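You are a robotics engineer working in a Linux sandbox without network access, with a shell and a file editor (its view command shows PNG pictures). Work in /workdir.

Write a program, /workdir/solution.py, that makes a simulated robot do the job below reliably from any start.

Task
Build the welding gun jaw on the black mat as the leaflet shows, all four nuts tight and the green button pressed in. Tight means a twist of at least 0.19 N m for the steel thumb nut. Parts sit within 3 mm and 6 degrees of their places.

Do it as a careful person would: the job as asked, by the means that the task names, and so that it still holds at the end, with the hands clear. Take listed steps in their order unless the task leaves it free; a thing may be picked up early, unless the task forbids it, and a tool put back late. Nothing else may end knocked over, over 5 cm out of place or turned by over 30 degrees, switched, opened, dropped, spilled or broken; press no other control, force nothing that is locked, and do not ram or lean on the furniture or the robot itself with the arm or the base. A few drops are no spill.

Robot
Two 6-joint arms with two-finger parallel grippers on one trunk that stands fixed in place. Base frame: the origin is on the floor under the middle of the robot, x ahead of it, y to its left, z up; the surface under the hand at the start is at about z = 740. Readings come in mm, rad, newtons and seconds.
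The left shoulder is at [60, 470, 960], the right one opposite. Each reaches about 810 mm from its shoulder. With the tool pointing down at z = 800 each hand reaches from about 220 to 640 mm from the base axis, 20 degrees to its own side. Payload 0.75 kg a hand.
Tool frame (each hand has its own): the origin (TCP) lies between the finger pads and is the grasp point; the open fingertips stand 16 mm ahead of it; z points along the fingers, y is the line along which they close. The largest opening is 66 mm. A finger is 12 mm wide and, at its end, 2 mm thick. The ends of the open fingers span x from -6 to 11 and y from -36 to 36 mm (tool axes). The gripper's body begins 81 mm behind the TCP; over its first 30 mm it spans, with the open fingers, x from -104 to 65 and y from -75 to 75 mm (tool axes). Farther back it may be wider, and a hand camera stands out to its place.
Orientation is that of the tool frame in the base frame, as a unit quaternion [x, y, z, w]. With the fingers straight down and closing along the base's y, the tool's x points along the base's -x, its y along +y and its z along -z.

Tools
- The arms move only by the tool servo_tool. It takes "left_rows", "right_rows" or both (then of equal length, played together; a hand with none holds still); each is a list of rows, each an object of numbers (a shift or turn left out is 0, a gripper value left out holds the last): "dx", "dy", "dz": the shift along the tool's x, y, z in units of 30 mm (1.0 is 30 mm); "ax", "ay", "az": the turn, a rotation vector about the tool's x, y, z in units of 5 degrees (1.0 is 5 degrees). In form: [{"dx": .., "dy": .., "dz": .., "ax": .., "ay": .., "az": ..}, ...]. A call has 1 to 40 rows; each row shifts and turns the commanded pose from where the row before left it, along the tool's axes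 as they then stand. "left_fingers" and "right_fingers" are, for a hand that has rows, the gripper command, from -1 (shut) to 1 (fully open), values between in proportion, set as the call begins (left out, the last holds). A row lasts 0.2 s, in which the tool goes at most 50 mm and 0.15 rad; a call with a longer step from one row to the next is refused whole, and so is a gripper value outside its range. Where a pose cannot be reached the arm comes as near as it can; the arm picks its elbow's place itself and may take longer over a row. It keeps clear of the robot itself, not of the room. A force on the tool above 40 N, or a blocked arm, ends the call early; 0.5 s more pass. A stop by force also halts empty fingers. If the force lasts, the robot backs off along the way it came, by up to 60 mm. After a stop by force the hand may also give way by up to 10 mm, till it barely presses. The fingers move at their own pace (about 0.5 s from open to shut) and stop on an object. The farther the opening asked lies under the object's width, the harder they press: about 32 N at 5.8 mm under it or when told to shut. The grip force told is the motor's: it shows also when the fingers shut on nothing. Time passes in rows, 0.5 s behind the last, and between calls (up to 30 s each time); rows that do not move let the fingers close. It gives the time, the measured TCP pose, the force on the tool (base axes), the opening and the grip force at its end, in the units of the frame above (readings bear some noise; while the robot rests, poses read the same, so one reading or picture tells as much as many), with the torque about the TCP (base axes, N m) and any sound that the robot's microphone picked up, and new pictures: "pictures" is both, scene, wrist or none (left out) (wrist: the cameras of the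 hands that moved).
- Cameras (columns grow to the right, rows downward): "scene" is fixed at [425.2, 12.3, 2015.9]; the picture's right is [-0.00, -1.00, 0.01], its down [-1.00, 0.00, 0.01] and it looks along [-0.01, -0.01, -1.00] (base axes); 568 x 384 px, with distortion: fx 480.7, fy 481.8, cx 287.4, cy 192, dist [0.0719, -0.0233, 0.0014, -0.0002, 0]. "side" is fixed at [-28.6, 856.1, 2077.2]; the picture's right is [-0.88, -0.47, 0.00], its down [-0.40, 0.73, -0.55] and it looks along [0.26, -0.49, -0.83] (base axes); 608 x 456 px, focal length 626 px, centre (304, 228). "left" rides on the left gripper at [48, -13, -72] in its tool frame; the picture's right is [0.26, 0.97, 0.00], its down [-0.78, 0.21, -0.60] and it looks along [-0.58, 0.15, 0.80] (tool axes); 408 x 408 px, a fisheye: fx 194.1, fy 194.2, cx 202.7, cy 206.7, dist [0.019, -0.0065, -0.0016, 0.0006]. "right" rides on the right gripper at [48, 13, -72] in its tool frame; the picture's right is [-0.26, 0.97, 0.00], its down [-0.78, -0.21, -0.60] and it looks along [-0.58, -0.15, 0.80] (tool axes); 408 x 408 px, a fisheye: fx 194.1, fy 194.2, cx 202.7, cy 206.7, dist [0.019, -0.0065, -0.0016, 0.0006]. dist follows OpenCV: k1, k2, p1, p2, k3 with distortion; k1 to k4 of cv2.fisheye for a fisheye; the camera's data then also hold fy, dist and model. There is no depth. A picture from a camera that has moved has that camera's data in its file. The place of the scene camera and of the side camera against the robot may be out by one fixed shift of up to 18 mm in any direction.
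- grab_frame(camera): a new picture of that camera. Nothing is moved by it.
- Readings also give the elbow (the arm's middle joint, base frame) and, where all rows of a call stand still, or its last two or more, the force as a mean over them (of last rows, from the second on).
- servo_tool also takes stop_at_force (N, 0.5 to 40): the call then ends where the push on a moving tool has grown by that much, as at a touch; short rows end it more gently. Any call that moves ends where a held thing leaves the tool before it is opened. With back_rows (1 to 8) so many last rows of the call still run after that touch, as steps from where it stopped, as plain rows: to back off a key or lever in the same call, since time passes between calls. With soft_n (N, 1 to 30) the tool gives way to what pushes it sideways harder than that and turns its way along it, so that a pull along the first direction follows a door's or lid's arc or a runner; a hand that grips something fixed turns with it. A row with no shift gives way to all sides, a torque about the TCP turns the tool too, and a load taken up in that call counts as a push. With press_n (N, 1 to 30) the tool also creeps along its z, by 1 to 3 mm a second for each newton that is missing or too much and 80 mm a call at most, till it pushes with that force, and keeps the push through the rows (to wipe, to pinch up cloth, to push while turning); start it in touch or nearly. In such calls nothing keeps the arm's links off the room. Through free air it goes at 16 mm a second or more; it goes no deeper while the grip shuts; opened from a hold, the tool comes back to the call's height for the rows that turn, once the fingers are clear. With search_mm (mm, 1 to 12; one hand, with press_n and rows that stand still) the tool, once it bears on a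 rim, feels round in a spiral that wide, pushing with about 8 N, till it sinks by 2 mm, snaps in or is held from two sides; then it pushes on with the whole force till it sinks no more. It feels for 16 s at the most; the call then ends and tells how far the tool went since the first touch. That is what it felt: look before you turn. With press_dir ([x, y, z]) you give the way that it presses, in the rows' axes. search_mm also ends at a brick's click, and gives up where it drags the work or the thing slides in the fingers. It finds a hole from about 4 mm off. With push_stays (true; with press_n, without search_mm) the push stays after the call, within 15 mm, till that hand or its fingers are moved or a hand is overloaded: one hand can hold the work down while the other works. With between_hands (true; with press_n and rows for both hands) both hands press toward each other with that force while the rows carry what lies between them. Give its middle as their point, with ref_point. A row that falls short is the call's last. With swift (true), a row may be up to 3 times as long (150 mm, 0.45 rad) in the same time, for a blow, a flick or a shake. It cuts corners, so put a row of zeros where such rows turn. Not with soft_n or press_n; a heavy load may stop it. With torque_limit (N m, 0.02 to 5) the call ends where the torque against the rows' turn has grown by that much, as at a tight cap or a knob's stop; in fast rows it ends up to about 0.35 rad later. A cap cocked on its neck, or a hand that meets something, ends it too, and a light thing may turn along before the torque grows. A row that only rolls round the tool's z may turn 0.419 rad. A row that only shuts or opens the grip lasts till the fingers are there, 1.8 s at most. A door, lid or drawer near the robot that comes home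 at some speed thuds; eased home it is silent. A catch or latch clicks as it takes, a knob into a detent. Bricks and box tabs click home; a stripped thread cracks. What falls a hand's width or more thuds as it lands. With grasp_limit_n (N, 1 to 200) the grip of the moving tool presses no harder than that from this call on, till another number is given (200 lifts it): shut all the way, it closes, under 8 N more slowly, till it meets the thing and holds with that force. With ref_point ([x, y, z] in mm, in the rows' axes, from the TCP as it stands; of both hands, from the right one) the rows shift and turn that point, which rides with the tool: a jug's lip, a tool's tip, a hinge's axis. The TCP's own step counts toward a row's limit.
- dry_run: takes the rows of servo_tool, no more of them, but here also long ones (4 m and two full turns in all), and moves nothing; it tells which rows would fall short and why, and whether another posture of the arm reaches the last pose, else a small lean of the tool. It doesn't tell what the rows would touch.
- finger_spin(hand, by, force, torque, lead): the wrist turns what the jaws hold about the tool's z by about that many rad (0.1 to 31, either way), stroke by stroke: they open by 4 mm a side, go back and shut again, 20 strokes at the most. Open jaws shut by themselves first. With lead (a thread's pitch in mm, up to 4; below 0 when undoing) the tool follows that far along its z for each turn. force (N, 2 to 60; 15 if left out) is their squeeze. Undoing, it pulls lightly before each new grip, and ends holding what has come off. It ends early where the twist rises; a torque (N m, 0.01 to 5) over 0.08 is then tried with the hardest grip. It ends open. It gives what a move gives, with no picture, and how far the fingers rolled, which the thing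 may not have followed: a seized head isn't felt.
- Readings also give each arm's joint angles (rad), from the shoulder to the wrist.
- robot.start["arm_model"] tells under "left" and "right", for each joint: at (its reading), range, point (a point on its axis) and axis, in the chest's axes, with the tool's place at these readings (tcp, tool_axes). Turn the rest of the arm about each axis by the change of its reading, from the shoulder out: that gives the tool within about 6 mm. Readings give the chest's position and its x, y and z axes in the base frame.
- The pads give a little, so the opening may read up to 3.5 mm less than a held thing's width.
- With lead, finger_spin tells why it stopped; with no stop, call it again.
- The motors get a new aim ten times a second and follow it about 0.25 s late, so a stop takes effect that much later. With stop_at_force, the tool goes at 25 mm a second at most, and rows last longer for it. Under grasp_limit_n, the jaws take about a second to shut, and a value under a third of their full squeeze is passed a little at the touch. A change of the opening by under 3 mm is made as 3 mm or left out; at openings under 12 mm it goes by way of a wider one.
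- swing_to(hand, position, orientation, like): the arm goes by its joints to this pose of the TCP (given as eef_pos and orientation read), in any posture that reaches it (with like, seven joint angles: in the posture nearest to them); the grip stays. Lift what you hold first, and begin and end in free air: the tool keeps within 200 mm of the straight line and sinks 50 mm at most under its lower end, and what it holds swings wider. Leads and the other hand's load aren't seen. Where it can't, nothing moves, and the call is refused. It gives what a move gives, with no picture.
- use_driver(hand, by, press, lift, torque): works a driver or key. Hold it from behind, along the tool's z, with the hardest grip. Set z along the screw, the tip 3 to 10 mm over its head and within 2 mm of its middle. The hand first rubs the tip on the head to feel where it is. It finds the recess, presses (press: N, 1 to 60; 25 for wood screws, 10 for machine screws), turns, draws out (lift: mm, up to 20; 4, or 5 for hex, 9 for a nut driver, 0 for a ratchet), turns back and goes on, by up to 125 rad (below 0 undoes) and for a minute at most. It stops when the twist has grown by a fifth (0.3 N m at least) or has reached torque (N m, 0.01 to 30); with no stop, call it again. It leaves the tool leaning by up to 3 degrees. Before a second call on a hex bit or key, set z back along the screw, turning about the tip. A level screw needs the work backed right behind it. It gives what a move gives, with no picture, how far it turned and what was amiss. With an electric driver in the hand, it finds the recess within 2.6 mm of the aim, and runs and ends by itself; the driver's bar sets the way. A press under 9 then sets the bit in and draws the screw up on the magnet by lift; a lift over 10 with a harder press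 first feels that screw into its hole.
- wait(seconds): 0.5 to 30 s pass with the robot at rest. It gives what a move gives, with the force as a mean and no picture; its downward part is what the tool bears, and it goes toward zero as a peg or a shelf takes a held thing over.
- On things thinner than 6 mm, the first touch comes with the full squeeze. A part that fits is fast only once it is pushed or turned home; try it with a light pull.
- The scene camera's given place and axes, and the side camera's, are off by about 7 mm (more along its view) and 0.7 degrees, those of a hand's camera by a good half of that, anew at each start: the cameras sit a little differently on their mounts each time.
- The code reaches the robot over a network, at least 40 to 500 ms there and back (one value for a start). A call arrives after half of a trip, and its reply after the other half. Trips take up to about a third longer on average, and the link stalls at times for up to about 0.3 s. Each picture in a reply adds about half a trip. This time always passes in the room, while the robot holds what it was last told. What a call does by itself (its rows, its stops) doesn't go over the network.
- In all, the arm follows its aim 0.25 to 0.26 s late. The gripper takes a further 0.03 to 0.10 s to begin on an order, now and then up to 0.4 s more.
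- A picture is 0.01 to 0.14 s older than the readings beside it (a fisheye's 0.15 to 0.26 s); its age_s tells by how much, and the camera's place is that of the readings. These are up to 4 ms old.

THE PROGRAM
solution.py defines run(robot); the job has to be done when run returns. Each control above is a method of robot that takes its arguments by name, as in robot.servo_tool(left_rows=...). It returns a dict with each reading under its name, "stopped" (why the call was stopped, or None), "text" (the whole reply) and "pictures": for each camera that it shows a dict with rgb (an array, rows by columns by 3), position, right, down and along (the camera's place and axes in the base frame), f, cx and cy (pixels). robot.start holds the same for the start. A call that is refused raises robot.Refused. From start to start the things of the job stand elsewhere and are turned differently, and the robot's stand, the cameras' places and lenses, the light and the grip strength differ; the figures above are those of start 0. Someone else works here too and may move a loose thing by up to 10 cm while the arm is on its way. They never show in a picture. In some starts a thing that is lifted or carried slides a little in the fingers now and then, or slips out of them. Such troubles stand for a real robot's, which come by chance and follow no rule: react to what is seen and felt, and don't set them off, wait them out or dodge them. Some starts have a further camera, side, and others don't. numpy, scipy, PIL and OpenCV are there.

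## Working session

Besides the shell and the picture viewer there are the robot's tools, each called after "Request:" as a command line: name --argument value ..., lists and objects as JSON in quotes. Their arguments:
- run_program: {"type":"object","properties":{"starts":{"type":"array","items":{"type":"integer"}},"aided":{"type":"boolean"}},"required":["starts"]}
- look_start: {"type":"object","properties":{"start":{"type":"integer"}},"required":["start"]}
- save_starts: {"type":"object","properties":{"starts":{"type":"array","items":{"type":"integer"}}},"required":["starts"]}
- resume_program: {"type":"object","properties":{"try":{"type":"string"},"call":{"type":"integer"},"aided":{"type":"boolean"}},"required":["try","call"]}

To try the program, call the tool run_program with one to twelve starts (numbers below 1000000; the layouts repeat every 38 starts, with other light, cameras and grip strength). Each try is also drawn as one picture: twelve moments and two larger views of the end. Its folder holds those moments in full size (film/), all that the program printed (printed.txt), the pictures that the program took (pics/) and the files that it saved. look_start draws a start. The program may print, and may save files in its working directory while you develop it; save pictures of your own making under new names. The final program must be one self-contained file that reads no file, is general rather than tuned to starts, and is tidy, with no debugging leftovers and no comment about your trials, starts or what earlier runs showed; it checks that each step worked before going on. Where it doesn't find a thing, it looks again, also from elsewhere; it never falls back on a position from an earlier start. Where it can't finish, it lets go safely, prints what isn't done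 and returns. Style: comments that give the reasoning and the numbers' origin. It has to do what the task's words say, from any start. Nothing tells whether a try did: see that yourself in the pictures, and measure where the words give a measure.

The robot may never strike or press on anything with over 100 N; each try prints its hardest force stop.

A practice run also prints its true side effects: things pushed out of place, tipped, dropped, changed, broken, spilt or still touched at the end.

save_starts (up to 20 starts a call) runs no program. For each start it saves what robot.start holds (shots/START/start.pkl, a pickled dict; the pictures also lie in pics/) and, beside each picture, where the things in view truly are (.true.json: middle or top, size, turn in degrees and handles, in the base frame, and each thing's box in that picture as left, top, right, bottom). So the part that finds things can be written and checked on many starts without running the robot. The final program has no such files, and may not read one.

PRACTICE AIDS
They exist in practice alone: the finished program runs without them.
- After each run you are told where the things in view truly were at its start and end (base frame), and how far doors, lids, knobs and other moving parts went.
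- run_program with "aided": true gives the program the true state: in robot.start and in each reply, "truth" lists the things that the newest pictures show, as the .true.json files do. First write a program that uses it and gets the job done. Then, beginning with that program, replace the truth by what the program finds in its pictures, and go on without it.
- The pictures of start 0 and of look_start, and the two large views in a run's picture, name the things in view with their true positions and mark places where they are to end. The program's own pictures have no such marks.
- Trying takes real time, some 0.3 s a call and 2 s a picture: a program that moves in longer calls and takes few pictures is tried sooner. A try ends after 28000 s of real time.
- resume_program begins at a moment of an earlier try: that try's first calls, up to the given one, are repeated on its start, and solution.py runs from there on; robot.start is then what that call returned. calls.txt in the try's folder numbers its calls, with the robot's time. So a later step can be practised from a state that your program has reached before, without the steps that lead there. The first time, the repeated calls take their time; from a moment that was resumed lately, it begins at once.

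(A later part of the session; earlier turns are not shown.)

```bash
cd /workdir && for d in runs/058_start* runs/057_start*; do echo $d $(ls -l --time-style=+%T -tr $d | sed -n '2p;$p' | awk '{print $6}'); done; nproc; cat src/h_planner.py
```

```text
runs/058_start152 00:00:00 09:00:36
runs/058_start157 00:00:00 07:30:12
runs/058_start159 00:00:00 07:49:10
runs/058_start164 00:00:00 08:55:50
runs/058_start175 00:00:00 08:23:59
runs/058_start180 00:00:00 08:30:29
runs/058_start181 00:00:00 09:01:10
runs/058_start182 00:00:00 08:23:31
runs/058_start183 00:00:00 08:36:29
runs/058_start184 00:00:00 08:57:01
runs/058_start188 00:00:00 08:29:46
runs/057_start116 00:00:00 06:07:04
runs/057_start119 00:00:00 05:33:19
runs/057_start121 00:00:00 05:50:44
runs/057_start122 00:00:00 06:05:43
runs/057_start123 00:00:00 06:19:19
runs/057_start128 00:00:00 06:12:52
runs/057_start130 00:00:00 06:08:45
runs/057_start134 00:00:00 06:22:03
runs/057_start140 00:00:00 06:06:09
runs/057_start143 00:00:00 06:33:42
runs/057_start147 00:00:00 06:14:58
runs/057_start150 00:00:00 06:22:14
2


# ----------------------------------------------------------------------------------------------
# Planning: where the gripper has room, how to hold a part, and how to get it from here to there
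# ----------------------------------------------------------------------------------------------
def draw_heights(heights, corner, shape, T):
    """Raises a map of 1 mm cells to the upper side of a shape."""
    for piece in shape.pieces:
        if piece.planes is not None:
            cloud = apply(T, np.vstack([piece.skin[:, :3], piece.creases[:, :3]]))
            low, high = (np.clip(np.rint(end[:2] - corner).astype(int) + pad, 0, heights.shape) for end, pad in ((cloud.min(0), -5), (cloud.max(0), 6)))
            x, y = np.ogrid[low[0]:high[0], low[1]:high[1]]
            top, bottom = np.inf, -np.inf
            for plane in piece.planes:
                n = T[:3, :3] @ plane[:3]
                level = (plane[3] + n @ T[:3, 3] - n[0] * (x + corner[0]) - n[1] * (y + corner[1])) / (n[2] if abs(n[2]) > 1e-4 else 1e-4)
                top, bottom = (np.minimum(top, level), bottom) if n[2] > -1e-4 else (top, np.maximum(bottom, level))
            cells = heights[low[0]:high[0], low[1]:high[1]]
            np.maximum(cells, np.where(top > bottom, top, 0), out=cells)


class Ground:
    """The height of everything on the bench. Hands come and go straight up and down, so this is all that they can meet."""
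    CORNER, SIZE = np.array([100.0, -750]), (850, 1550)

    def __init__(self, things):
        self.heights = np.full(self.SIZE, TABLE, np.float32)
        for shape, T in [(PLATFORM, np.eye(4))] + [(thing.shape, thing.T) for thing in things]:
            draw_heights(self.heights, self.CORNER, shape, T)
        self.grown = {0: self.heights}

    @classmethod
    def cells(cls, points):
        return np.clip(np.rint(points[:, :2] - cls.CORNER).astype(np.int32), 0, np.int32(cls.SIZE) - 1)

    def under(self, points, margin):
        """The greatest height within margin (mm) of each point."""
        if margin not in self.grown:
            self.grown[margin] = cv2.dilate(self.heights, cv2.getStructuringElement(cv2.MORPH_ELLIPSE if margin < 9 else cv2.MORPH_RECT, (2 * margin + 1,) * 2))
        return self.grown[margin][tuple(self.cells(points).T)]

    def wants(self, arm, T, openings):
        """The gripper's points at T, and how much higher each would have to be to clear the ground."""
        blade = FINGERS[1].cloud[FINGERS[1].cloud[:, 2] > -25]
        blades = apply(T, np.vstack([(blade + Y * opening / 2) * (1, side, 1) for opening in openings for side in (1, -1)]))
        rest = np.vstack([apply(U, shape.cloud) for shape, U in arm.pieces(max(openings))])
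        rest = apply(T, rest[rest[:, 2] <= -25])
        # The blades are placed by sight to a millimetre or two; the rest of the gripper is known less well.
        points = np.vstack([blades, rest])
        return points, np.maximum(np.r_[self.under(blades, 2) + 0.8, self.under(rest, 7) + 5] - points[:, 2], arm.barred(T, points))

    def rise(self, arm, T):
        """How much higher than T the hand, with what it holds, has to be to travel safely."""
        points = apply(T, np.vstack([apply(U, shape.cloud[::3]) for shape, U in arm.pieces(OPEN) + arm.pieces(OPEN / 3)[:2]]))
        wanted = np.maximum(self.under(points, 13) + 18 - points[:, 2], arm.barred(T, points) + 5)
        if arm.held:  # it may swing between the pads; this allows for 20 degrees
            points = apply(T @ arm.held.local, arm.held.shape.cloud[::2])
            wanted = np.r_[wanted, self.under(points, 13) + 14 + 0.35 * norm(points - T[:3, 3]) - points[:, 2]]
        return wanted.max()

    def route(self, arm, T):
        """Joint readings that take the hand up, across by its joints, and down to T."""
        lifts = np.maximum([self.rise(arm, U) for U in (arm.T, T)], 0.0)
        if arm.held and norm((T - arm.T)[:2, 3]) > 60:  # a load is carried above the tallest thing, known or not
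            lifts = np.maximum(lifts, [TABLE + 85 - apply(U @ arm.held.local, arm.held.shape.cloud)[:, 2].min() for U in (arm.T, T)])
        for _ in range(12):
            ends = [arm.within_reach(shifted(U, Z * lift)) for U, lift in zip((arm.T, T), lifts)]
            first, last = (arm.tool.readings_for(end) for end in ends)
            shares = np.linspace(0, 1, int((abs(last - first) * (2, 2, 2, 1, 1, 1)).max() / 0.125) + 2)
            across = first + shares[:, None] * (last - first)
            wanted = max(self.rise(arm, arm.tool.truly(q)) for q in across)
            if wanted < 3:
                down = [arm.tool.readings_for(arm.within_reach(shifted(T, Z * lift))) for lift in np.linspace(lifts[1], 0, int(lifts[1] / 25) + 2)]
                return arm.line(ends[0], step=25) + list(across[1:]) + down[1:]
            heights = np.array([end[2, 3] for end in ends])
            lifts += np.maximum(heights.min() + min(wanted, 40) + 3 - heights, 0)
        raise Trouble("no way is clear for the hand")


def grips_of(kind, pinches=None):
    """Every way to hold a kind of thing: the tool's pose in the thing's frame, the width, and a cost."""
    pinches = pinches or kind.grips
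    if kind.profile:
        z0, z1, width = max(kind.profile, key=lambda step: step[2])
        heights = [(z1 - 8, 0), ((z0 + z1) / 2, 0.06), (z1 - 3.5, 0.3)] if z1 - z0 > 15 else [((z0 + z1) / 2, 0)]
        # Beside a wall or at the end of the reach, the pads may only get at the very end of a part.
        pinches = [pinch(Z * z, width, cost) for z, cost in heights + [(z0 - 1, 1), (z1 + 1, 1)] * (z1 - z0 > 10)]

    def sound(T, width):
        """Whether 3 mm of a turned part's flank lie between the pads, or the fingers are clear of another part's other pieces."""
        if kind.profile:
            x, _, z = apply(inverse(T), np.outer(np.arange(z0 + 0.25, z1, 0.5), Z)).T
            return np.sum((z < TIP_Z - 0.5) & (abs(x - PAD_X) < 5 + 0.2 * (TIP_Z - z))) >= 5
        return not kind.shape.sunk(apply(T, np.vstack([FINGERS[s].cloud[::2] + s * Y * (width / 2 + 2) for s in (1, -1)])), -1.2).any()

    found = []
    for place, width, cost in pinches:
        for lean in np.arange(-180, 180, 7.5) if kind.profile else np.arange(-52.5, 53, 7.5):
            for turn in (0,) if kind.profile else (0, np.pi):
                for depth in (9, 6.5, 4, 2, 0.7)[::1 + (cost >= 1)]:  # how far the fingertips reach past the point
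                    T = place @ pose(R=rot(Y * lean * DEG) @ DOWN @ rot(Z * turn)) @ pose((-PAD_X, 0, depth - TIP_Z))
                    if sound(T, width):
                        found.append((T, width, cost + 0.25 * (1 - depth / 9) ** 2 + 0.2 * (depth < 1)))
    return dict(zip(("T", "width", "cost"), map(np.array, zip(*found))))


def along_pads(T):
    """The way up from a grip along the pads' faces; it is plumb unless the closing axis slopes."""
    return unit(Z - T[2, 1] * T[:3, 1])


def look_alikes(kind, T):
    """The poses in which a thing takes up the same room as at T, including any flipped over."""
    if not kind.profile:
        return np.array([T, T @ flat_pose(0, 0, 0, np.pi)] if kind.two_faced else [T])
    axis = T[:3, 2]
    if abs(axis[2]) < 0.95:  # a lying part is taken with the fingers level, or nearly
        side = unit(np.cross(Z, axis))
        T, turns = pose(T[:3, 3], np.c_[np.cross(side, axis), side, axis]), np.add.outer((0, 180), (0, 12, -12, 24, -24)).ravel()
    else:
        turns = range(0, 360, 15)
    flips = [np.eye(4), pose(Z * kind.height, rot(Y * np.pi))][:1 + kind.two_faced]
    return np.array([T @ flip @ flat_pose(0, 0, 0, turn * DEG) for flip in flips for turn in turns])


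class Stop:
    """One pose of a part on its way, with the cost of each grip there.

    lift: how far the part has to move straight up or down here. drop: how far above it may be let go.
    fussy: the part is to be fitted here, which wants a firm grip and an upright tool.
    """

    def __init__(self, kind, T, lift=30, drop=0, fussy=False, cost=0.0):
        self.T, self.poses, self.lift, self.drop, self.fussy, self.cost = T, look_alikes(kind, T), lift, drop, fussy, cost
        self.mass = kind.mass

    def rate(self, arms, grips, grace=0):
        """Costs by arm, grip and look-alike, from the joints' ranges alone; grace (mm and degrees) eases the limits."""
        self.arms, self.grips, self.grace, self.checked = arms, grips, grace, {}
        self.tools = self.poses @ grips["T"][:, None]
        lifted = self.tools + np.outer(np.r_[Z * self.lift, 0], (0, 0, 0, 1))
        lean = np.arccos(np.clip(-self.tools[..., 2, 2], -1, 1))
        costs = []
        for arm in arms:
            slack = np.minimum(arm.tool.slack(self.tools), arm.tool.slack(lifted))
            cost = self.cost + (1.5 if self.fussy else 0.25) * (lean / (45 * DEG)) ** 2 + 0.3 * np.exp(-np.maximum(slack, 0) / (7 * DEG))
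            cost += 0.02 * abs(arm.tool.solve(self.tools)[..., 5])
            cost += (0.8 if self.fussy else 0.4) * np.maximum(arm.tool.strain(self.tools, self.mass) - arm.heavy, 0)
            for T in arm.tried:  # what has failed once is better done from another side, by 25 degrees or more
                cosine = ((self.tools[..., :3, :3] * T[:3, :3]).sum((-2, -1)) - 1) / 2
                cost += 0.6 * (norm(self.tools[..., :3, 3] - T[:3, 3]) < 40) * np.exp(10 * (cosine - 1))
            cost[self.fussy & (grips["cost"] >= 1)] = np.inf
            costs.append(np.where((slack > (1.5 - grace) * DEG) & (lean < (56 + 2 * grace) * DEG), cost, np.inf))
        self.costs = np.array(costs)
        self.best = self.costs.min(-1)

    def check(self, a, g, judge):
        """Finds the best look-alike for which arm a with grip g truly has room."""
        if (a, g) in self.checked:
            return False
        best = (np.inf, None)
        for k in np.argsort(self.costs[a, g]):
            if self.costs[a, g, k] >= best[0]:
                break
            extra, choice = judge(self.arms[a], self.tools[g, k], self.grips["width"][g], self.drop + self.grace)
            if self.costs[a, g, k] + extra < best[0]:
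                best = (self.costs[a, g, k] + extra, dict(choice, tool=self.tools[g, k], part=self.poses[k], twin=inverse(self.T) @ self.poses[k]))
        self.best[a, g], self.checked[a, g] = best
        return True


class Planner:
    """Plans for one part in the scene as it now is."""
    GRIPS = {}

    def __init__(self, scene, arms, thing, stuck=()):
        """stuck: what has to count as fixed, besides the large things and the work."""
        self.scene, self.arms, self.thing, self.kind = scene, arms, thing, thing.kind
        others = [other for other in scene.things if other is not thing and other not in stuck]
        self.loose = [other for other in others if other.kind in SMALL and not other.built]
        self.ground, self.fixed = Ground([*others, *stuck]), Ground([*(other for other in others if other not in self.loose), *stuck])

    @classmethod
    def grips(cls, kind):
        if kind not in cls.GRIPS:
            cls.GRIPS[kind] = grips_of(kind)
        return cls.GRIPS[kind]

    def judge(self, arm, T, width, drop):
        """The cost of the gripper's surroundings at T, with the opening, the rise and the small parts to clear away first."""
        best = (np.inf, {})
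        for cost, opening in ((0, min(width + 16, OPEN)), (0.15, width + 7)):
            if self.fixed.wants(arm, T, (width, opening))[1].max() <= drop:
                points, wanted = self.ground.wants(arm, T, (width, opening))
                hits = points[wanted > drop, :2]
                blockers = {min(self.loose, key=lambda other: norm(other.middle[:2] - hit) - other.shape.radius) for hit in hits[::1 + len(hits) // 8]}
                rise = float(np.clip(wanted.max(), 0, drop))
                cost += 1.5 * len(blockers) + 0.025 * rise
                if cost < best[0]:
                    best = (cost, dict(opening=opening, rise=rise, blockers=blockers))
                if best[0] < 0.15:
                    break
        return best

    def riders(self, T):
        """The loose small parts that are on, in or under the way of this part at pose T."""
        heights = np.zeros(Ground.SIZE, np.float32)
        draw_heights(heights, Ground.CORNER, self.kind.shape, T)
        cloud = apply(T, self.kind.shape.cloud)
        found = []
        for other in self.loose:
            covered = heights[tuple(Ground.cells(other.cloud).T)] > 0
            beneath = cloud[norm(cloud[:, :2] - other.middle[:2]) < other.shape.radius + 3, 2].min(initial=np.inf)
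            if covered.mean() > 0.1 and other.cloud[:, 2].max() > beneath - 2:
                found.append(other)
        return found

    def can_lift(self, grace):
        return self.plan([Stop(self.kind, self.thing.T)], grace=grace) is not None

    def spots(self, near):
        """Stops on the bench not far from near: for each way to lie, the best for each arm and for a change of arms.

        A small part goes on bare wood, where it shows well. If room is short, a large one may lie partly on the mat or jut over the edge.
        """
        kind, small = self.kind, self.kind in SMALL
        bench = cv2.fillConvexPoly(np.zeros(Ground.SIZE, np.uint8), np.rint(self.scene.bench[:, 1::-1] - Ground.CORNER[::-1]).astype(np.int32), 1)
        heights = np.maximum(self.ground.heights, Ground(self.scene.ghosts * small).heights)
        inland, wood, level = (cv2.distanceTransform(np.uint8(area), cv2.DIST_L2, 5) for area in (bench, heights < TABLE + 0.5, heights < TABLE + 3))
        wood = np.minimum(wood, inland)
        room = wood if small else level
        cells = np.argwhere((np.minimum(room, inland - 20 * (not small)) > 26)[::10, ::10]) * 10
        places = cells + Ground.CORNER
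        reach = np.array([norm(places - arm.tool.shoulder[:2]) for arm in self.arms])
        awkward = np.maximum(reach - 540, 0) + 2 * np.maximum(340 - reach, 0) + np.maximum(290 - places[:, 0], 0)
        roomy = np.minimum(wood[tuple(cells.T)], 75) - 0.08 * norm(places - near[:2])
        # The cylinder is laid on its foot, or on the side that it lies on or the next.
        rests = [R for k, R in enumerate(kind.rests) if k == 0 or R[2] @ self.thing.T[2, :3] > 0.9 or self.thing.T[2, 2] < -0.9] if kind is CYLINDER else kind.rests[:3]
        stops = []
        for R in rests:
            upright = kind.profile and abs(R[2, 2]) > 0.99
            for yaw in (0,) if upright else np.arange(0, 180 if kind.two_faced else 360, 22.5) * DEG:
                T = kind.resting(rot(Z * yaw) @ R, 0, 0, TABLE)
                T = shifted(T, -apply(T, kind.centre) * (1, 1, 0))
                outline = apply(T, kind.shape.cloud[::1 + len(kind.shape.cloud) // 150])[:, :2]
                under = tuple(np.moveaxis(Ground.cells((places[:, None] + outline).reshape(-1, 2)).reshape(len(places), -1, 2), -1, 0))
                clear = room[under].min(1)
                worth = np.where(clear > 12, roomy + np.minimum(clear, 30) - 40 * (wood[under] == 0).mean(1), -np.inf)
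                for best in {np.argmax(worth - cost) for cost in (*awkward, awkward.max(0))}:
                    if clear[best] > 12:
                        lies = self.ground.under(places[best] + outline, 0).max() - TABLE
                        stops.append(Stop(kind, shifted(T, np.r_[places[best], lies]), cost=0.002 * (105 - worth[best])))
        return stops

    def plan(self, goals, between=(), grips=None, arms=None, grace=0):
        """The first leg (arm, grip, start, end, cost of all legs) of the cheapest way to one of goals, or None.

        arms, if given, have the grips already. Only the stops on the way that looks cheapest are checked for room, until one holds.
        """
        held, arms, grips = arms is not None, arms or self.arms, grips or self.grips(self.kind)
        stops = [Stop(self.kind, self.thing.T, drop=0.8)] + list(goals) + list(between)  # the part's height is known no better
        for stop in stops:
            stop.rate(arms, grips, grace)
        if held:
            stops[0].best[:], stops[0].checked = 0, dict.fromkeys(np.ndindex(stops[0].best.shape), {})
        while True:
            table = np.array([stop.best.ravel() for stop in stops])
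            spent, ways = np.r_[0, np.full(len(stops) - 1, np.inf)], [[] for _ in stops]
            for _ in range(4):
                sources = (spent[:, None] + table).argmin(0)
                totals = (spent[:, None] + table).min(0) + np.tile(grips["cost"], len(arms)) + 1 + table
                better = [(k, totals[k].argmin()) for k in range(1, len(stops)) if totals[k].min() < spent[k] - 1e-9]
                for k, total, way in [(k, totals[k, c], ways[sources[c]] + [(sources[c], k, *divmod(c, len(grips["cost"])))]) for k, c in better]:
                    spent[k], ways[k] = total, way
            goal = 1 + spent[1:1 + len(goals)].argmin() if goals else 0
            if not ways[goal]:
                return None
            if not any(stops[k].check(a, g, self.judge) for *ends, a, g in ways[goal] for k in ends):
                _, end, a, g = ways[goal][0]
                return {"arm": arms[a], "width": grips["width"][g], "seen at": stops[0].T, "start": stops[0].checked[a, g],
                        "stop": stops[end], "end": stops[end].checked[a, g], "cost": spent[goal]}
```

```bash
cd /workdir && cat src/j_build.py | sed -n 1,420p
```

```text
# ----------------------------------------------------------------------------------------------
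# Building: the leaflet's steps, and fitting a held part over its studs
# ----------------------------------------------------------------------------------------------
class Seat:
    """A part's place in the base plate's frame. gates: the heights at which a close fit begins on the way
    down. drop: how far the part may slide by itself, if the gripper has no room. tips: how it is
    expected to tip until the handle plate holds it down. on: the tipping seat that it lies on."""

    def __init__(self, kind, xy, z, gates, drop=0, tips=None, on=None, home=None):
        self.kind, self.T, self.gates, self.drop, self.tips, self.on, self.home = kind, flat_pose(*xy, z), gates, drop, tips, on, home
        self.thing, self.twist, self.done = None, 0, False
        self.place, self.left_at = None, None  # where the part should have come to rest, and where it was let go

    @property
    def tipped(self):
        if self.on:
            return self.on.thing.local @ inverse(self.on.T)
        return np.eye(4) if self.tips is None else self.tips

    @property
    def steady(self):
        return self.on is None and self.tips is None and self.kind not in (CYLINDER, PIN)


def tipping(edge, towards, degrees):
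    """The motion of something that tips over an edge of what it lies on."""
    return pose(edge, rot(unit(np.cross(Z, towards)) * degrees * DEG)) @ pose(-np.array(edge))


def leaflet_steps():
    A, B, P, C = STUDS.values()
    between = np.add(A, B) / 2
    sleeves = 38.0  # the tops of the bush and the sleeves, 30 mm on the plate's 8
    # Both arms are heavier at their tubes, and tip as far as their holes' play or the mat lets them.
    straight = Seat(STRAIGHT, A, 14, [sleeves], 1, tipping((112.5, 0, 14), X, 4))
    hooked = Seat(HOOKED, P, 14, [sleeves], 1, tipping((142, 59, 14), (0.92, 0.38, 0), 6.5))
    return [Seat(BUSH, P, 8, [SHORT], 25), Seat(SLEEVE, A, 8, [LONG], 25), Seat(SLEEVE, B, 8, [LONG], 25),
            Seat(WHITE_WASHER, P, 8, [sleeves], 12), Seat(STRIP, between, 8, [sleeves], 5), straight, hooked,
            Seat(WHITE_WASHER, P, 32, [sleeves], 2, on=hooked), Seat(STRIP, between, 32, [sleeves], 2, on=straight),
            Seat(CYLINDER, C, 8, [SHORT], 1), Seat(SPACER, C, 20, [SHORT], 25), Seat(PIN, LEVER_HOLE, 14, [28, 20], 2, home=14),
            Seat(TOP, A, 38, [LONG, SHORT], 1, home=38), Seat(BROWN_WASHER, A, 46, [LONG], 8), Seat(BROWN_WASHER, B, 46, [LONG], 8),
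            # A nut sinks 3 mm before its thread begins, and is home 8 mm lower.
            *(Seat(NUT, stud, top - 3, [top + 1], 1, home=top - 11) for stud, top in ((A, LONG), (B, LONG), (P, SHORT), (C, SHORT))),
            Seat(BUTTON, BUTTON_HOLE, 43, [46], home=39)]


class Fitting:
    """Brings a held part down to its seat."""

    def __init__(self, builder, arm, seat, end):
        self.builder, self.arm, self.seat, self.end, self.base, self.thing = builder, arm, seat, end, builder.base, arm.held
        self.gate = seat.gates[0]
        self.grip = self.thing.local

    @property
    def place(self):
        """Where the part belongs, in the base plate's frame. The rod's eye and the pin go where the lever truly is."""
        T, scene = self.seat.T, self.builder.scene
        lever = lambda: apply(scene.one(HOOKED).local, (0, 50, 6))
        if self.seat.kind is CYLINDER:
            T = T @ flat_pose(0, 0, 0, azimuth(lever() - T[:3, 3]))
        if self.seat.kind is PIN:
            T = flat_pose(*(lever() if self.gate < 25 else apply(scene.one(CYLINDER).local, (125, 0, 20)))[:2], T[2, 3])
        return T @ self.end["twin"]  # the look-alike that the part is held as

    @property
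    def miss(self):
        return gap(self.place, inverse(self.base.T) @ self.thing.T)

    @property
    def height(self):
        """Of the part's lowest face, at the hole that is nearest to the fingers."""
        return self.seat.T[2, 3] + (apply(inverse(self.base.T) @ self.thing.T, self.key) - apply(self.place, self.key))[2]

    @property
    def askew(self):
        """Whether it has met a rim and swung in the pads; a part's play on its stud allows it 9 degrees at most."""
        return norm(self.miss[3:5]) > 11 * DEG

    @property
    def entered(self):
        """Whether it is past the gate's rim, and not beside it; a strip can rest on one sleeve while it dips onto the other."""
        other_end = 47.5 * abs(self.miss[4]) - 0.6 if self.seat.kind is STRIP else 0
        if self.seat.kind is NUT and (norm(self.miss[:2]) > 3 or norm(self.miss[3:5]) > 5 * DEG):  # it sinks too little for that to tell
            return False
        return self.height + max(other_end, 0) <= self.gate - 2.2 and norm(self.miss[:2]) < 5 and not self.askew

    @property
    def key(self):
        return np.array({STRAIGHT: (95, 0, 0), TOP: (55, 45, 0)}.get(self.seat.kind, (0, 0, 0)), float)

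    def target(self, height, aside=(0, 0), turn=0):
        """The tool's pose for the part at this height. If a touch has tilted it in the pads, the tool doesn't follow."""
        wanted = self.base.T @ shifted(self.place, np.r_[aside, height - self.seat.T[2, 3]]) @ flat_pose(0, 0, 0, turn)
        tool = wanted @ inverse(self.grip)
        tool = nudged(tool, gap(tool @ self.thing.local, wanted) * (0, 0, 0, 0, 0, not self.seat.kind.profile))
        return shifted(tool, apply(wanted, self.key) - apply(tool @ self.thing.local, self.key))

    def look(self, touched=True):
        arm, thing, scene = self.arm, self.thing, self.builder.scene
        thing.loosen(about_middle(thing.kind, thing.local, thing.wobble(0.3, 0.7)))
        if touched:
            self.base.loosen(Builder.JOSTLED)
        view = self.builder.watch(arm)
        for kind in {CYLINDER: (HOOKED,), PIN: (HOOKED, CYLINDER)}.get(thing.kind, ()):
            scene.one(kind).loosen(spread(0.2, (0.3, 0.3, 0.3 + 0.5 * touched)))
            self.builder.track(scene.one(kind), [view])
        scene.drop_views()
        if not touched:
            self.grip = thing.local

    def go(self, *heights, step=20.0, pace=8, touched=True):
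        targets = [self.target(height) for height in heights]
        if self.arm.tool.slack(targets[-1]) < -5 * DEG:
            raise Trouble(f"the {self.seat.kind.name} has swung so that its seat is out of reach")
        self.arm.follow(self.arm.line(*targets, step=step), pace, picture=True, free=not touched)
        self.look(touched)

    def wobble(self, height):
        """Rubs the part round on the rim in a spiral, turning it a little to and fro, so that it drops in."""
        turns = np.arange(14) * np.pi / 4
        circle = np.minimum(1 + turns / 2, 3)[:, None] * np.c_[np.cos(turns), np.sin(turns)]
        twists = np.sin(1.5 * turns) * (0.8 * DEG if self.seat.kind in (STRIP, STRAIGHT, TOP) else 0)
        poses = [self.target(height, aside, twist) for aside, twist in zip(circle, twists)] + [self.target(height)]
        self.arm.follow([self.arm.tool.readings_for(T) for T in poses], picture=True, free=False)
        self.look()

    def approach(self):
        """Comes down to the studs' tops in free air, so that the last look is a close one."""
        if self.height > max(self.gate, LONG) + 18:
            self.go(max(self.gate, LONG) + 12, pace=12, touched=False)
        elif self.seat.kind in (CYLINDER, PIN):
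            self.look(False)
        if self.gate < SHORT and self.seat.kind not in (PIN, BUTTON):
            self.go(LONG + 5, pace=12, touched=False)

    def enter(self, gate):
        """Gets the part past the rim at a gate."""
        self.gate = gate
        first = gate == self.seat.gates[0]
        for attempt in range(6):
            if norm(self.miss[3:5]) > 25 * DEG:
                raise Trouble(f"the {self.seat.kind.name} has swung in the fingers")
            if self.askew:  # the tool takes a small swing up in free air
                self.go(gate + 12, touched=False)
            self.go(*(gate + above for above in ((9, 3) if first else (2,))), touched=not first)
            if first and attempt < 2 and norm(self.miss[:2]) > 3.5:  # that far off, it would meet the rim and swing in the pads
                continue
            depth = 8 if self.seat.on else 6  # the arm pushes with about 1.5 N for each mm that it falls short
            self.go(gate - depth, step=2, pace=3)
            if not self.entered and not self.askew:
                self.wobble(gate - depth + 1)
            if self.entered:
                return
        raise Trouble(f"the {self.seat.kind.name} does not go on")

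    def lower(self):
        """Goes down to the seat in stages, so that a jam is met with 25 N at most. A small part that still jams is left to slide by itself."""
        goal, jams, large = self.seat.T[2, 3] + self.end["rise"], 0, self.seat.kind in LARGE
        while self.height > goal + 1.5 and jams < (4 if large and self.height > goal + 8 else 2):
            before = self.height
            self.go(max(goal - 1, before - 16), step=5, pace=6)
            if self.height > max(goal + 1.5, before - 4):
                jams += 1
                if large and self.height > goal + 8 and norm(self.miss[3:5]) > 3.5 * DEG:  # cocked on its stud: the tool levels it
                    self.grip = self.thing.local
                    self.go(self.height + 3, step=5, pace=6)
                else:
                    self.wobble(max(self.height - 5, goal - 2))
        if large and self.height > goal + 8:
            raise Trouble(f"the {self.seat.kind.name} jams on the way down")


class Screwing:
    """Runs a nut down its stud and tightens it, stroke by stroke.

    Where the arm cannot stand upright over the stud, the leaning hand swings round it on a cone.
    """
    PITCH, HEAD, OPENING = 1.25, 10.0, 36.0  # an M8 thread; the middle of the nut's head; 6 mm clear on each side
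    STEP = 7.5 * DEG
    # N m: where the nut plainly bears; as the task asks; and enough, since the pads slip at 0.22 to 0.33.
    SNUG, TIGHT, AMPLE = 0.1, 0.19, 0.28
    IDLE = 0.04  # the wrist's own friction, as it reads while a free nut is turned

    def __init__(self, builder, seat):
        self.builder, self.seat, self.nut, self.base = builder, seat, seat.thing, builder.base
        stroke = self.longest_stroke(0) or self.longest_stroke(1.5)
        if not stroke:
            raise Trouble("no hand can turn the nut")
        self.arm, self.grip, self.turns = stroke
        self.turn = None  # where on its way round the hand is

    @property
    def foot(self):
        return self.nut.local[2, 3]

    def tool(self, turn, foot, grip=None):
        return self.base.T @ flat_pose(*self.seat.T[:2, 3], foot, turn) @ (self.grip if grip is None else grip)

    def longest_stroke(self, grace):
        """The arm, the grip and the run of clockwise turns that have both reach and room all the way down, given grace (mm and degrees)."""
        ground = Ground([thing for thing in self.builder.scene.things if thing is not self.nut])
        turns, best = -self.STEP * np.arange(96), (0,)
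        # The first lean puts the wrist right over the stud. The tips stay 3 mm above the washer.
        for lean in (-PAD_X / (HAND + 11), *np.radians(np.r_[10:46:5, -10:-46:-5])):
            grip = pose(self.HEAD * Z, rot(Y * lean) @ DOWN) @ pose((-PAD_X, 0, 7 - TIP_Z))
            poses = np.array([[self.tool(turn, foot, grip) for turn in turns[:48]] for foot in (self.seat.home, LONG + 10)])
            for arm in self.builder.arms:
                slack, run = arm.tool.slack(poses).min(0), 0
                able = [s > (2 - 2 * grace) * DEG and ground.wants(arm, T, (24, self.OPENING))[1].max() < 1 + grace for s, T in zip(slack, poses[0])]
                for k, ok in enumerate(able + able):
                    run = min(run + 1, 44) * ok
                    worth = (run - 1) * (1 - abs(lean)) * (1 + 0.02 * (arm is self.builder.busy))
                    if worth > best[0]:
                        best = (worth, arm, grip, turns[k + 1 - run:k + 1])
        return best[0] and len(best[3]) >= (4 if grace else 7) and best[1:]

    def look(self):
        self.base.loosen(Builder.JOSTLED)
        self.nut.loosen(spread((0.05, 0.05, 0.7), (0.2, 0.2, 0)))
        seen = self.builder.track(self.nut, [self.builder.watch(self.arm, self.nut)])
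        self.builder.scene.drop_views()
        return seen

    def readings(self, turns, sink=0.0):
        """The joints' way through these turns, from where the shoulder and the elbow now are."""
        move = self.arm.by_wrist(self.tool(turns[0], self.foot), apply(self.base.T, (*self.seat.T[:2, 3], self.foot + self.HEAD)))
        return [self.arm.tool.readings_for(move @ self.tool(turn, self.foot - sink * (turns[0] - turn) / (2 * np.pi))) for turn in turns]

    def take_up(self, turn, within):
        """Opens, goes to a turn, and makes sure that the pads are at the nut's head, within so many mm sideways."""
        arm = self.arm
        if self.turn is None:
            self.builder.travel(arm, self.tool(turn, self.foot), opening=self.OPENING, picture=True)
            self.look()
            self.turn = turn
        back, self.turn = np.linspace(self.turn, turn, int(abs(self.turn - turn) / self.STEP + 1.5)), turn
        arm.follow([arm.q] * 3 + [arm.tool.readings_for(self.tool(turn, self.foot)) for turn in back], opening=self.OPENING, picture=True)
        if not self.look() and not self.look():
            raise Trouble("the nut has come off its stud")
        for _ in range(3):
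            miss = gap(self.tool(turn, self.foot), arm.T)[:3]
            if -2 - min(self.foot - self.seat.home, 1) < miss[2] < 2 and norm(miss[:2]) < within:
                break
            arm.follow(arm.line(self.tool(turn, self.foot)), 8)

    def twists(self, turns, steps):
        """Shuts the fingers and goes through turns, so many steps at a time. Yields the twist felt after each part."""
        arm, path = self.arm, self.readings(turns, self.PITCH)
        for k in range(1, len(path), steps):
            reply = arm.follow(path[:1] * 4 * (k == 1) + path[k:k + steps], free=False, opening=0, torque_limit=self.AMPLE)
            if arm.width < 20:
                raise Trouble("the fingers have lost the nut")
            self.turn = turns[np.argmin([norm(q - arm.q) for q in path])]
            yield reply[arm.side + "_wrist_torque"][2] - self.IDLE
            if reply["stopped"]:
                return

    def run_down(self):
        """Makes long strokes until the nut bears.

        Pads that go on slipping round a tight nut work their way off it. From snug to slipping is
        about 40 degrees, so for the last turns the twist is felt that often.
        """
        for _ in range(int(12 * 2 * np.pi / (self.turns[0] - self.turns[-1])) + 3):
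            self.take_up(self.turns[0], 4)
            left = self.foot - self.seat.home
            if left < -3:
                break
            snug = any(twist > self.SNUG and left < 5 for twist in self.twists(self.turns, 5 if left < 3.7 else len(self.turns)))
            self.nut.local = shifted(self.nut.local, Z * (self.turn - self.turns[0]) / (2 * np.pi) * self.PITCH)
            if snug:
                return
        raise Trouble("the nut does not run down")

    def wrench(self):
        """One short stroke, which ends where the pads begin to slip over the head's twelve flats. Gives the greatest twist."""
        turns, peak = self.turns[max(len(self.turns) // 2 - 3, 0):][:7], 0
        self.take_up(turns[0], 2.5)
        for twist in self.twists(turns, 1):
            peak = max(peak, twist)
            if peak > self.AMPLE or self.TIGHT < peak > twist + 0.05:
                break
        return peak

    def tighten(self):
        """Turns the nut until its twist is ample, or is enough and rises no more from stroke to stroke. Gives that twist."""
        before = self.seat.twist
        if not before:
            self.run_down()
        for _ in range(10):
            twist = self.wrench()
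            if twist > self.AMPLE or min(twist, before) > self.TIGHT + 0.01 and abs(twist - before) < 0.035:
                break
            before = twist
        arm = self.arm
        arm.follow([arm.q] * 3 + arm.line(shifted(arm.T, 25 * Z)), 15, opening=self.OPENING)
        arm.aim = None  # so many strokes leave the command up to 10 mm from the reckoned one
        return max(twist, before)


Ghost = namedtuple("Ghost", "shape T")  # something that is yet to come


class Builder(Hands):
    JOSTLED = spread((0.8, 0.8, 0), (0, 0, 0.4))  # the base plate lies loose, and any touch may shift it
    LONGEST = 5000  # s, twice what the job needs; what has not mended by then will not

    def __init__(self, robot):
        super().__init__(robot)
        self.seats = leaflet_steps()
        self.surveys, self.swivels = 0, 0
        self.found_at = None  # the base plate's pose on the mat at the start

    @property
    def base(self):
        return self.scene.one(BASE)

    def survey(self):
        """Looks over the whole bench with both hands' cameras, and finds what is on it."""
        scene, again = self.scene, self.surveys % 2 == 1
        self.surveys += 1
        for arm in self.arms:
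            arm.swing(arm.tool.solve(self.home(arm)))
        for arm in self.arms:
            for T in self.stations(arm, again):
                q = arm.tool.readings_for(T)
                arm.follow(np.linspace(arm.q, q, int(abs(q - arm.q).max() / 0.12) + 2)[1:], picture=True, opening=OPEN)
                scene.take(arm, arm.reply["pictures"].pop(arm.side))
            arm.swing(arm.tool.solve(self.home(arm)))
            views = [view for view in scene.views if view.arm is arm]
            arm.wood = wood_colour(views)
            if not arm.calibrated:
                arm.calibrated = any(scene.calibrate(views[k:k + 2]) for k in range(0, len(views) - 1, 2))
        if not scene.find_furniture():
            raise Trouble("the base plate was not found")
        scene.find_small(Relief(scene.views))
        scene.drop_views()
        self.found_at = inverse(scene.one(MAT).T) @ self.base.T
        return True

    @property
    def work(self):
        """The base plate, and what sits on it in a known pose."""
        return [self.base] + [seat.thing for seat in self.seats if seat.thing and seat.thing.sure]

    def watch(self, arm, unsure=None):
        """A look at the work, and a second with more doubt if the work doesn't show where it should."""
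        for least in (0.55, 0.45):
            view = self.look(arm, unsure)
            work = [thing for thing in self.work if thing is not unsure]
            found = [thing for thing in work if thing in view.used]
            if found and view.steadied.share(*found) > least or not self.scene.sightings(view, work, least=25):
                return view
            self.base.loosen(50 * self.JOSTLED)
        raise Trouble("the base plate is not where it was")

    def find_work(self):
        """Makes sure where the base plate is, since a mishap may have shoved it far."""
        scene, base, work = self.scene, self.base, self.work
        marker = next((thing for thing in work if thing.kind is TOP), base)
        believed, offset = base.T, inverse(marker.T) @ base.T

        def fit_at(T):
            base.reset(T, about_middle(BASE, T, RESTING + spread((5, 5, 0), (0, 0, 3))))
            match = scene.fit(scene.views, work)
            return match.share() if match else 0, match

        try:
            for thing in work:
                thing.sure = False
            self.look_round(base)
            share, match = fit_at(believed)
            if share < 0.65:
                relief, loose = Relief(self.visit(self.round_about(base.middle))), [t for t in scene.all(TOP) if not t.built]
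                found = relief.search(marker.kind, np.eye(3), marker.T[2, 3] - TABLE, scene.random, loose, "black" if marker is base else None)
                share, match = fit_at(max([believed] + [T @ offset for _, T in found], key=lambda T: fit_at(T)[0]))
            if share < 0.5:
                fit_at(believed)
                raise Trouble("the base plate was not found again")
            match.keep()
        finally:
            scene.drop_views()
            for thing in work:
                thing.sure = True

    def recover(self):
        super().recover()
        if self.base:
            self.find_work()

    def seat_stop(self, seat, base=None):
        lift = (LONG if seat.kind not in (PIN, BUTTON) else seat.gates[0]) + 6 - seat.T[2, 3]
        raised = apply(seat.tipped, seat.T[:3, 3])[2] - seat.T[2, 3] + 1 if seat.on and base is None else 0
        return Stop(seat.kind, (self.base.T if base is None else base) @ shifted(seat.T, raised * Z), lift, seat.drop, True)

    def next_leg(self, thing, seat, stuck=()):
        """A leg that takes a part towards its seat, or (with no seat) out of the way; or else a part that has to go first.

        Parts go by way of the bench where they have to be turned over or change hands.
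        """
        planner = Planner(self.scene, self.arms, thing, stuck)
        goals = [self.seat_stop(seat)] if seat else planner.spots(thing.middle)
        hindrances = [rider for T in [thing.T] + [goal.T for goal in goals[:1]] for rider in planner.riders(T)] if thing.kind in LARGE else []
        leg, spots = None, []
        # The margins shrink until there is a way, and for a part that has been round the bench to no avail.
        for grace in () if hindrances else (0, 1.5, 3, 5)[min(thing.legs // 3, 2):]:
            leg = planner.plan(goals, spots, grace=grace)
            if seat and not spots and (not leg or leg["cost"] > 2.3):
                spots = planner.spots((thing.middle + self.base.middle) / 2)
                leg = planner.plan(goals, spots, grace=grace)
            if leg:
                hindrances = sorted(leg["start"]["blockers"] | leg["end"]["blockers"] if seat else (), key=lambda other: norm(other.middle - thing.middle))
                break
        if hindrances and not Planner(self.scene, self.arms, hindrances[0]).can_lift(3):
            return self.next_leg(thing, seat, (*stuck, hindrances[0]))
        if seat and not leg and not hindrances:  # a large neighbour may leave the fingers no room
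            hindrances = [other for other in self.scene.all(*LARGE) if other is not thing and not other.built
```

```bash
cd /workdir; sed -n 420,713p src/j_build.py; cat src/k_main.py
```

```text
            hindrances = [other for other in self.scene.all(*LARGE) if other is not thing and not other.built
                          and norm(other.cloud - apply(thing.T, thing.kind.centre)).min() < 40]
        if not leg and not hindrances:
            raise Trouble(f"there is no way to move the {thing.kind.name}")
        return leg, next(iter(hindrances), None)

    def carry(self, thing, seat=None):
        """Picks a part up and takes it one leg on."""
        if not self.examine(thing):
            return
        leg, hindrance = self.next_leg(thing, seat)
        if hindrance:
            return self.carry(hindrance)
        arm, last = leg["arm"], leg["stop"].fussy
        self.close_on(thing, leg)
        self.take_hold(arm, thing)
        self.lift(arm, 35)
        end = self.bring(arm, [self.seat_stop(seat) if last else leg["stop"]])
        if not end:
            self.set_aside(arm)
        elif last:
            self.fit(arm, seat, end)
        else:
            self.put_down(arm, end)

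    def fit(self, arm, seat, end):
        arm.tried.append(end["tool"])
        for either in self.arms:
            either.snapped = False
        fitting = Fitting(self, arm, seat, end)
        try:
            fitting.approach()
            for gate in seat.gates:
                fitting.enter(gate)
            fitting.lower()
        except Trouble:  # if it has slipped out here, it may well have dropped into place; the check will tell
            arm.servo([{}] * 2)
            if not arm.emptied:
                raise
        seat.place = seat.tipped @ fitting.place
        thing = self.let_go(arm, end["opening"], self.base)
        seat.left_at = thing.local
        thing.reset(seat.place, RESTING, self.base)
        seat.thing, thing.built = thing, True
        self.base.loosen(4 * self.JOSTLED)
        arm.follow(arm.line(shifted(arm.T, 25 * Z)), 15, picture=True, free=False)

    def sheathed(self, view):
        """Whether stud C is dark as far up as the spacer reaches, and bright above. In dim light, black on black shows no lines."""
        foot, others = apply(self.base.T, (*STUDS["C"], 0)), [(thing.shape, thing.T) for thing in self.scene.all(CYLINDER)]
        side = 3.7 * np.array([rot(Z * turn * DEG) @ unit((view.eye - foot) * (1, 1, 0)) for turn in (-30, 0, 30)])
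        lights = []
        for heights in (np.arange(24, 34), np.arange(43, 53)):
            points = (foot + side + heights[:, None, None] * Z).reshape(-1, 3)
            lights.append(View.sample(view.tones[..., 0], view.pixels(points[view.sees(points, others)])))
        # The spacer has about 0.15 of the stud's brightness; a bare stud is half as bright below as above.
        return min(map(len, lights)) > 9 and lights[0].mean() < 0.25 * lights[1].mean()

    def check(self, seat, above):
        """Makes sure that a part that has been let go sits in its place, at most so many mm high; if not, it counts as loose again.

        Gives the share of its lines that show.
        """
        thing, expected = seat.thing, seat.thing.local
        stuck = [(seat.left_at, about_middle(thing.kind, seat.left_at, thing.wobble((1, 1, 4), 3)))]
        # One picture from above can mislead; before the part is taken off again, it is seen from two sides.
        # The pin's head looks much like the eye under it, so its likeness has to be the better.
        for views, least, others in ((lambda: [self.look(self.busy, thing)], 0.7 if seat.kind is PIN else 0.45, ()),
                                     (lambda: self.look_round(thing), 0.4, stuck)):
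            thing.reset(expected, about_middle(thing.kind, expected, thing.wobble((0.4, 0.4, 1.5), 1 if seat.steady else 1.5)), self.base)
            seen = self.track(thing, views(), least, others) or seat.kind is SPACER and any(map(self.sheathed, self.scene.views))
            self.scene.drop_views()
            off = apply(thing.local, thing.shape.middle) - apply(seat.place, thing.shape.middle)
            lowest = apply(thing.local, thing.shape.cloud)[:, 2].min() - seat.T[2, 3]  # tells if it lies on a rim, however it should tip
            # Upside down, a nut slides down its stud, and its head ends lower than a tight one's by the collar's 4.6 mm.
            inverted = seat.kind is NUT and not seat.twist and thing.local[2, 3] < seat.home - 2.3
            if seen and norm(off[:2]) < 4 and max(off[2], lowest + 1) < above and not inverted:
                thing.sure = seat.steady
                return seen
        if inverted:
            thing.local = thing.local @ pose(2 * Screwing.HEAD * Z, rot(Y * np.pi))
        seat.thing, thing.built = None, False
        thing.hang_on(None)
        raise Trouble(f"the {seat.kind.name} does not sit right")

    def press(self, thing, forces):
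        """Pushes on a part with the shut fingertips, with one force after another until it snaps in."""
        top = np.r_[thing.kind.centre[:2], thing.kind.height]
        tips = [pose(top, rot(Z * turn * DEG) @ rot(Y * lean * DEG) @ DOWN) @ pose((-PAD_X, 0, -TIP_Z))
                for lean in range(-45, 46, 3) for turn in range(0, 1 if thing.kind.profile else 360, 30)]
        grips = dict(T=np.array(tips), width=np.zeros(len(tips)), cost=np.zeros(len(tips)))
        leg = Planner(self.scene, self.arms, thing).plan([Stop(thing.kind, thing.T, 15, 0, True)], (), grips, self.arms, 2)
        if not leg:
            raise Trouble(f"no hand can press the {thing.kind.name}")
        arm, tool = leg["arm"], inverse(self.base.T) @ leg["end"]["tool"]
        self.travel(arm, self.base.T @ tool, picture=True, opening=0)
        for above in (5, -2):
            self.glance(arm)
            arm.follow(arm.line(shifted(self.base.T @ tool, above * Z)), 6, picture=True, free=above > 0)
        self.glance(arm)
        for force in forces:
            if not arm.snapped:
                arm.push(force)
        arm.follow(arm.line(shifted(arm.T, 25 * Z)), 15, picture=True, opening=OPEN, free=False)
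        self.base.loosen(self.JOSTLED)
        thing.loosen(spread((0, 0, 2), 0))
        self.track(thing, [self.watch(arm, thing)])
        self.scene.drop_views()

    def square_up(self):
        """Turns the hooked arm back on its bush, if a touch has taken its lever's hole out of the eye's reach. Tells whether it was in reach."""
        hooked, swivelling = self.scene.one(HOOKED), [thing for thing in self.scene.all(HOOKED, CYLINDER) if thing.built]
        views = self.look_round(hooked)
        for thing in swivelling:
            thing.loosen(spread(0.2, (0.3, 0.3, 4)))
            self.track(thing, views)
        self.scene.drop_views()
        turn = -heading(hooked.local)
        if abs(turn) < 2 * DEG or self.swivels >= 6:  # that is 1.7 mm at the hole, which the pin's and the cylinder's play make up for
            return True
        self.swivels += 1
        pivot = flat_pose(*STUDS["P"], 0)
        goal = pivot @ flat_pose(0, 0, 0, turn) @ inverse(pivot) @ hooked.local
        leg = Planner(self.scene, self.arms, hooked).plan([Stop(HOOKED, self.base.T @ goal, 10, 2)], (), grips_of(HOOKED, HOOKED_ENDS), grace=2)
        if not leg:
            return True
        arm, grip = leg["arm"], inverse(leg["seen at"]) @ leg["start"]["tool"]
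        self.close_on(hooked, leg)
        for _ in range(2):
            arm.follow(arm.line(self.base.T @ goal @ grip, step=4), 6, free=False)
        hooked.local = goal
        self.base.loosen(4 * self.JOSTLED)
        self.withdraw(arm, leg["start"]["opening"])
        return False

    def withdraw(self, arm, opening):
        """Lets go of a part of the work, and rises clear of it."""
        arm.servo([{}] * 3, opening=opening)
        arm.follow(arm.line(shifted(arm.T, 25 * Z)), 15, picture=True, free=False)
        self.glance(arm)

    def tighten(self, seat):
        seat.twist = Screwing(self, seat).tighten()
        return True

    def work_at(self, seat):
        """Does the next thing that one step of the leaflet needs, and tells whether that was the last."""
        if max(arm.reply["time"] for arm in self.arms) > self.LONGEST:
            raise TimeoutError("the job has taken too long")
        if not seat.thing:
            if seat.kind in (CYLINDER, PIN) and not self.square_up():
                return False
            spare = [thing for thing in self.scene.all(seat.kind) if not thing.built]
            if spare:
                self.carry(min(spare, key=lambda thing: norm(thing.middle - self.base.middle)), seat)
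            else:
                self.search(seat.kind)
            return False
        seen = self.check(seat, 6.5 if seat.kind is PIN else 4)
        for arm in self.arms:
            arm.tried = []
        high = lambda: apply(seat.thing.local, seat.thing.kind.centre)[2] - seat.thing.kind.centre[2] > seat.home + 1.8
        # The pin binds if the eye and the lever's hole are not quite in line, and the plate has the tipped arms to level.
        if seat.kind in (PIN, TOP) and high() or seat.kind is PIN and seen < 0.7:
            self.press(seat.thing, (8,) if seat.kind is PIN else (25,))
            self.check(seat, 2.6)
        if seat.kind is NUT:
            self.tighten(seat)
        # The button sinks only 2 mm as it goes in, so its snap is surer than the picture.
        snapped = lambda: any(arm.snapped for arm in self.arms)
        if seat.kind is BUTTON and not snapped():
            self.press(seat.thing, (12, 20, 30))
            if not snapped() and high():
                raise Trouble("the button has not gone in")
        seat.done = True
        return True

    def slide_leg(self, handle, goal):
        planner = Planner(self.scene, self.arms, handle)
        legs = (planner.plan([Stop(handle.kind, goal @ handle.local, 10, 80)], grace=grace) for grace in (0, 1.5))
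        return next(filter(None, legs), None)

    def outlook(self, place):
        """What will stand where, with 5 mm to spare, once the base plate has been slid to a place and the jaw is built on it."""
        way = [Ghost(BASE.shape, nudged(self.base.T, share * gap(self.base.T, place))) for share in (0.25, 0.5, 0.75, 1)]
        return way + [Ghost(seat.kind.shape, place @ shifted(seat.T, 5 * Z)) for seat in self.seats if seat.kind in LARGE or seat.kind is NUT]

    def workplace(self, handle):
        """Where the base plate has to be for the hands to reach all seats: as it lies, if that will do."""
        telling = [seat for seat in self.seats if seat.kind in (STRAIGHT, HOOKED, CYLINDER, TOP)] + self.seats[-3:-1]  # and the far nuts

        def efforts(base):
            stops = [self.seat_stop(seat, base) for seat in telling]
            for stop, seat in zip(stops, telling):
                stop.rate(self.arms, {name: column[Planner.grips(seat.kind)["cost"] < 0.5] for name, column in Planner.grips(seat.kind).items()})
            return np.array([stop.best.min() * (0.5 if seat.kind is NUT else 1) for stop, seat in zip(stops, telling)])

        # An effort of 0.6 is a lean of about 25 degrees, and 1.4 one of 40. Only the latter is worth a long way.
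        worst = efforts(self.base.T)[:4].max()
        if worst < 0.6:
            return self.base.T
        ground = Ground([thing for thing in self.scene.things if thing is not self.base and not thing.built and thing.kind not in SMALL])
        loose = Ground([thing for thing in self.scene.all(*SMALL) if not thing.built])
        places = []
        for x, y, turn in itertools.product(range(-45, 136 if worst > 1.4 else 16, 15), (0, -15, -30, -45), (-12, 0, 12)):
            T = self.base.T @ flat_pose(x + 60, y + 50, 0, turn * DEG) @ pose((-60, -50, 0))
            taken = np.vstack([apply(ghost.T, ghost.shape.cloud[::4]) for ghost in self.outlook(T)])
            if ground.under(taken, 7).max() < TABLE + 4:
                # Each mm that the plate hangs over the mat's edge (25 mm off at the left and the front) counts extra.
                cost = efforts(T).sum() + 0.003 * np.hypot(x, y) + 0.01 * (abs(turn) + max(-x - 25, 0) + max(-y - 25, 0))
                places.append((cost + 0.3 * (loose.under(taken, 5).max() > TABLE + 4), T))
        places.sort(key=lambda entry: entry[0])
        return next((T for cost, T in places[:30] if cost < np.inf and self.slide_leg(handle, T)), self.base.T)

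    def make_room(self):
        """Clears away one small part that the work will bury or shield from the hands. Tells whether there was none."""
        ghosts = self.scene.ghosts
        coming = Ground(ghosts)
        for thing in self.scene.all(*SMALL):
            if not thing.built and min(norm(apply(ghost.T, ghost.shape.cloud) - thing.middle).min() for ghost in ghosts) < 150:
                buried = coming.under(thing.cloud, 5).max() > TABLE + 4
                if (buried or not Planner(self.scene, self.arms, thing, ghosts).can_lift(1.5)) and Planner(self.scene, self.arms, thing).can_lift(3):
                    self.carry(thing)
                    return False
        return True

    def slide(self, handle, goal, within):
        """Draws the base plate to a pose on the mat by a part that sits on it. Tells whether it has got within so many mm."""
        base, mat = self.base, self.scene.one(MAT)
        miss = lambda: norm((apply(mat.T @ goal, BASE.shape.cloud) - base.cloud)[:, :2]).max()
        if miss() < within:
            return True
        leg = self.slide_leg(handle, mat.T @ goal)
        if not leg:
            raise Trouble("no hand can slide the base plate")
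        arm, level = leg["arm"], np.array([1, 1, 0, 0, 0, 1])
        self.close_on(handle, leg)
        first, lag = arm.T, 3
        try:
            base.hang_on(arm.tool)
            for _ in range(12):
                # The plate's friction keeps the soft arm behind its aim, so the aim lies that much beyond the goal.
                # The finished jaw weighs 2 kg, and slides more easily if the hand bears some of that.
                lacks = gap(arm.T, mat.T @ goal @ inverse(base.T) @ arm.T) * level
                lead = np.r_[lag * unit(lacks[:3]) + 5 * Z * (handle.kind is TOP), np.clip(3 * lacks[3:], -3 * DEG, 3 * DEG)]
                aim = nudged(first, gap(first, arm.T) * level + lacks + lead)
                arm.follow(arm.line(aim), 10, picture=True, free=False)
                lag = min(norm(gap(arm.T, aim)[:2]), 15)
                base.loosen(spread(1.5, 1))
                self.glance(arm)
                if miss() < 0.6 * within:
                    break
            arm.follow([arm.q], free=False)
        finally:
            base.hang_on(None)
            base.reset(flat_pose(*base.T[:2, 3], (mat.T @ goal)[2, 3], heading(base.T)), RESTING + 4 * self.JOSTLED)
        self.withdraw(arm, leg["start"]["opening"])
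        return miss() < within

    def attempt(self, step, *arguments, patience=3):
        """A step that helps, but without which the job may still succeed."""
        try:
            self.persist(step, *arguments, patience=patience)
        except Trouble as trouble:
            print("Going on although", trouble)

    def build(self):
        if not self.base:
            self.persist(self.survey, patience=3)
            self.persist(self.take_stock)
        for before, seat in zip([None] + self.seats, self.seats):
            # The first strip is the first part by which a hand can both draw and turn the plate.
            if seat.kind is STRAIGHT and not seat.thing:
                place = self.workplace(before.thing)
                self.scene.ghosts = self.outlook(place)
                self.attempt(self.make_room)
                self.attempt(self.slide, before.thing, inverse(self.scene.one(MAT).T) @ place, 6)
            # A nut eases off a little while the others draw the plate down, so all get a second turn.
            if seat.kind is BUTTON and not seat.thing:
                for other in self.seats:
                    if other.kind is NUT:
                        self.attempt(self.tighten, other)
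            if not seat.done:
                self.persist(self.work_at, seat)
        self.attempt(self.slide, self.scene.one(TOP), self.found_at, 2.3, patience=2)

    def leave(self):
        """Empties the busy hand, if need be, and takes it away from the work."""
        self.lost = []
        self.attempt(lambda: self.park() or True)

    def undone(self):
        return [f"{seat.kind.name} (step {k})" for k, seat in enumerate(self.seats, 1)
                if not seat.done or seat.kind is NUT and seat.twist < Screwing.TIGHT]


def run(robot):
    builder = Builder(robot)
    try:
        builder.build()
    except Exception as error:  # whatever it was, the hand must not stay in the work
        builder.upset = True
        print("Giving up:", error)
    builder.leave()
    undone = builder.undone()
    print("Not done: " + ", ".join(undone) if undone else "The jaw is built, its nuts are tight and the button is in.")
```

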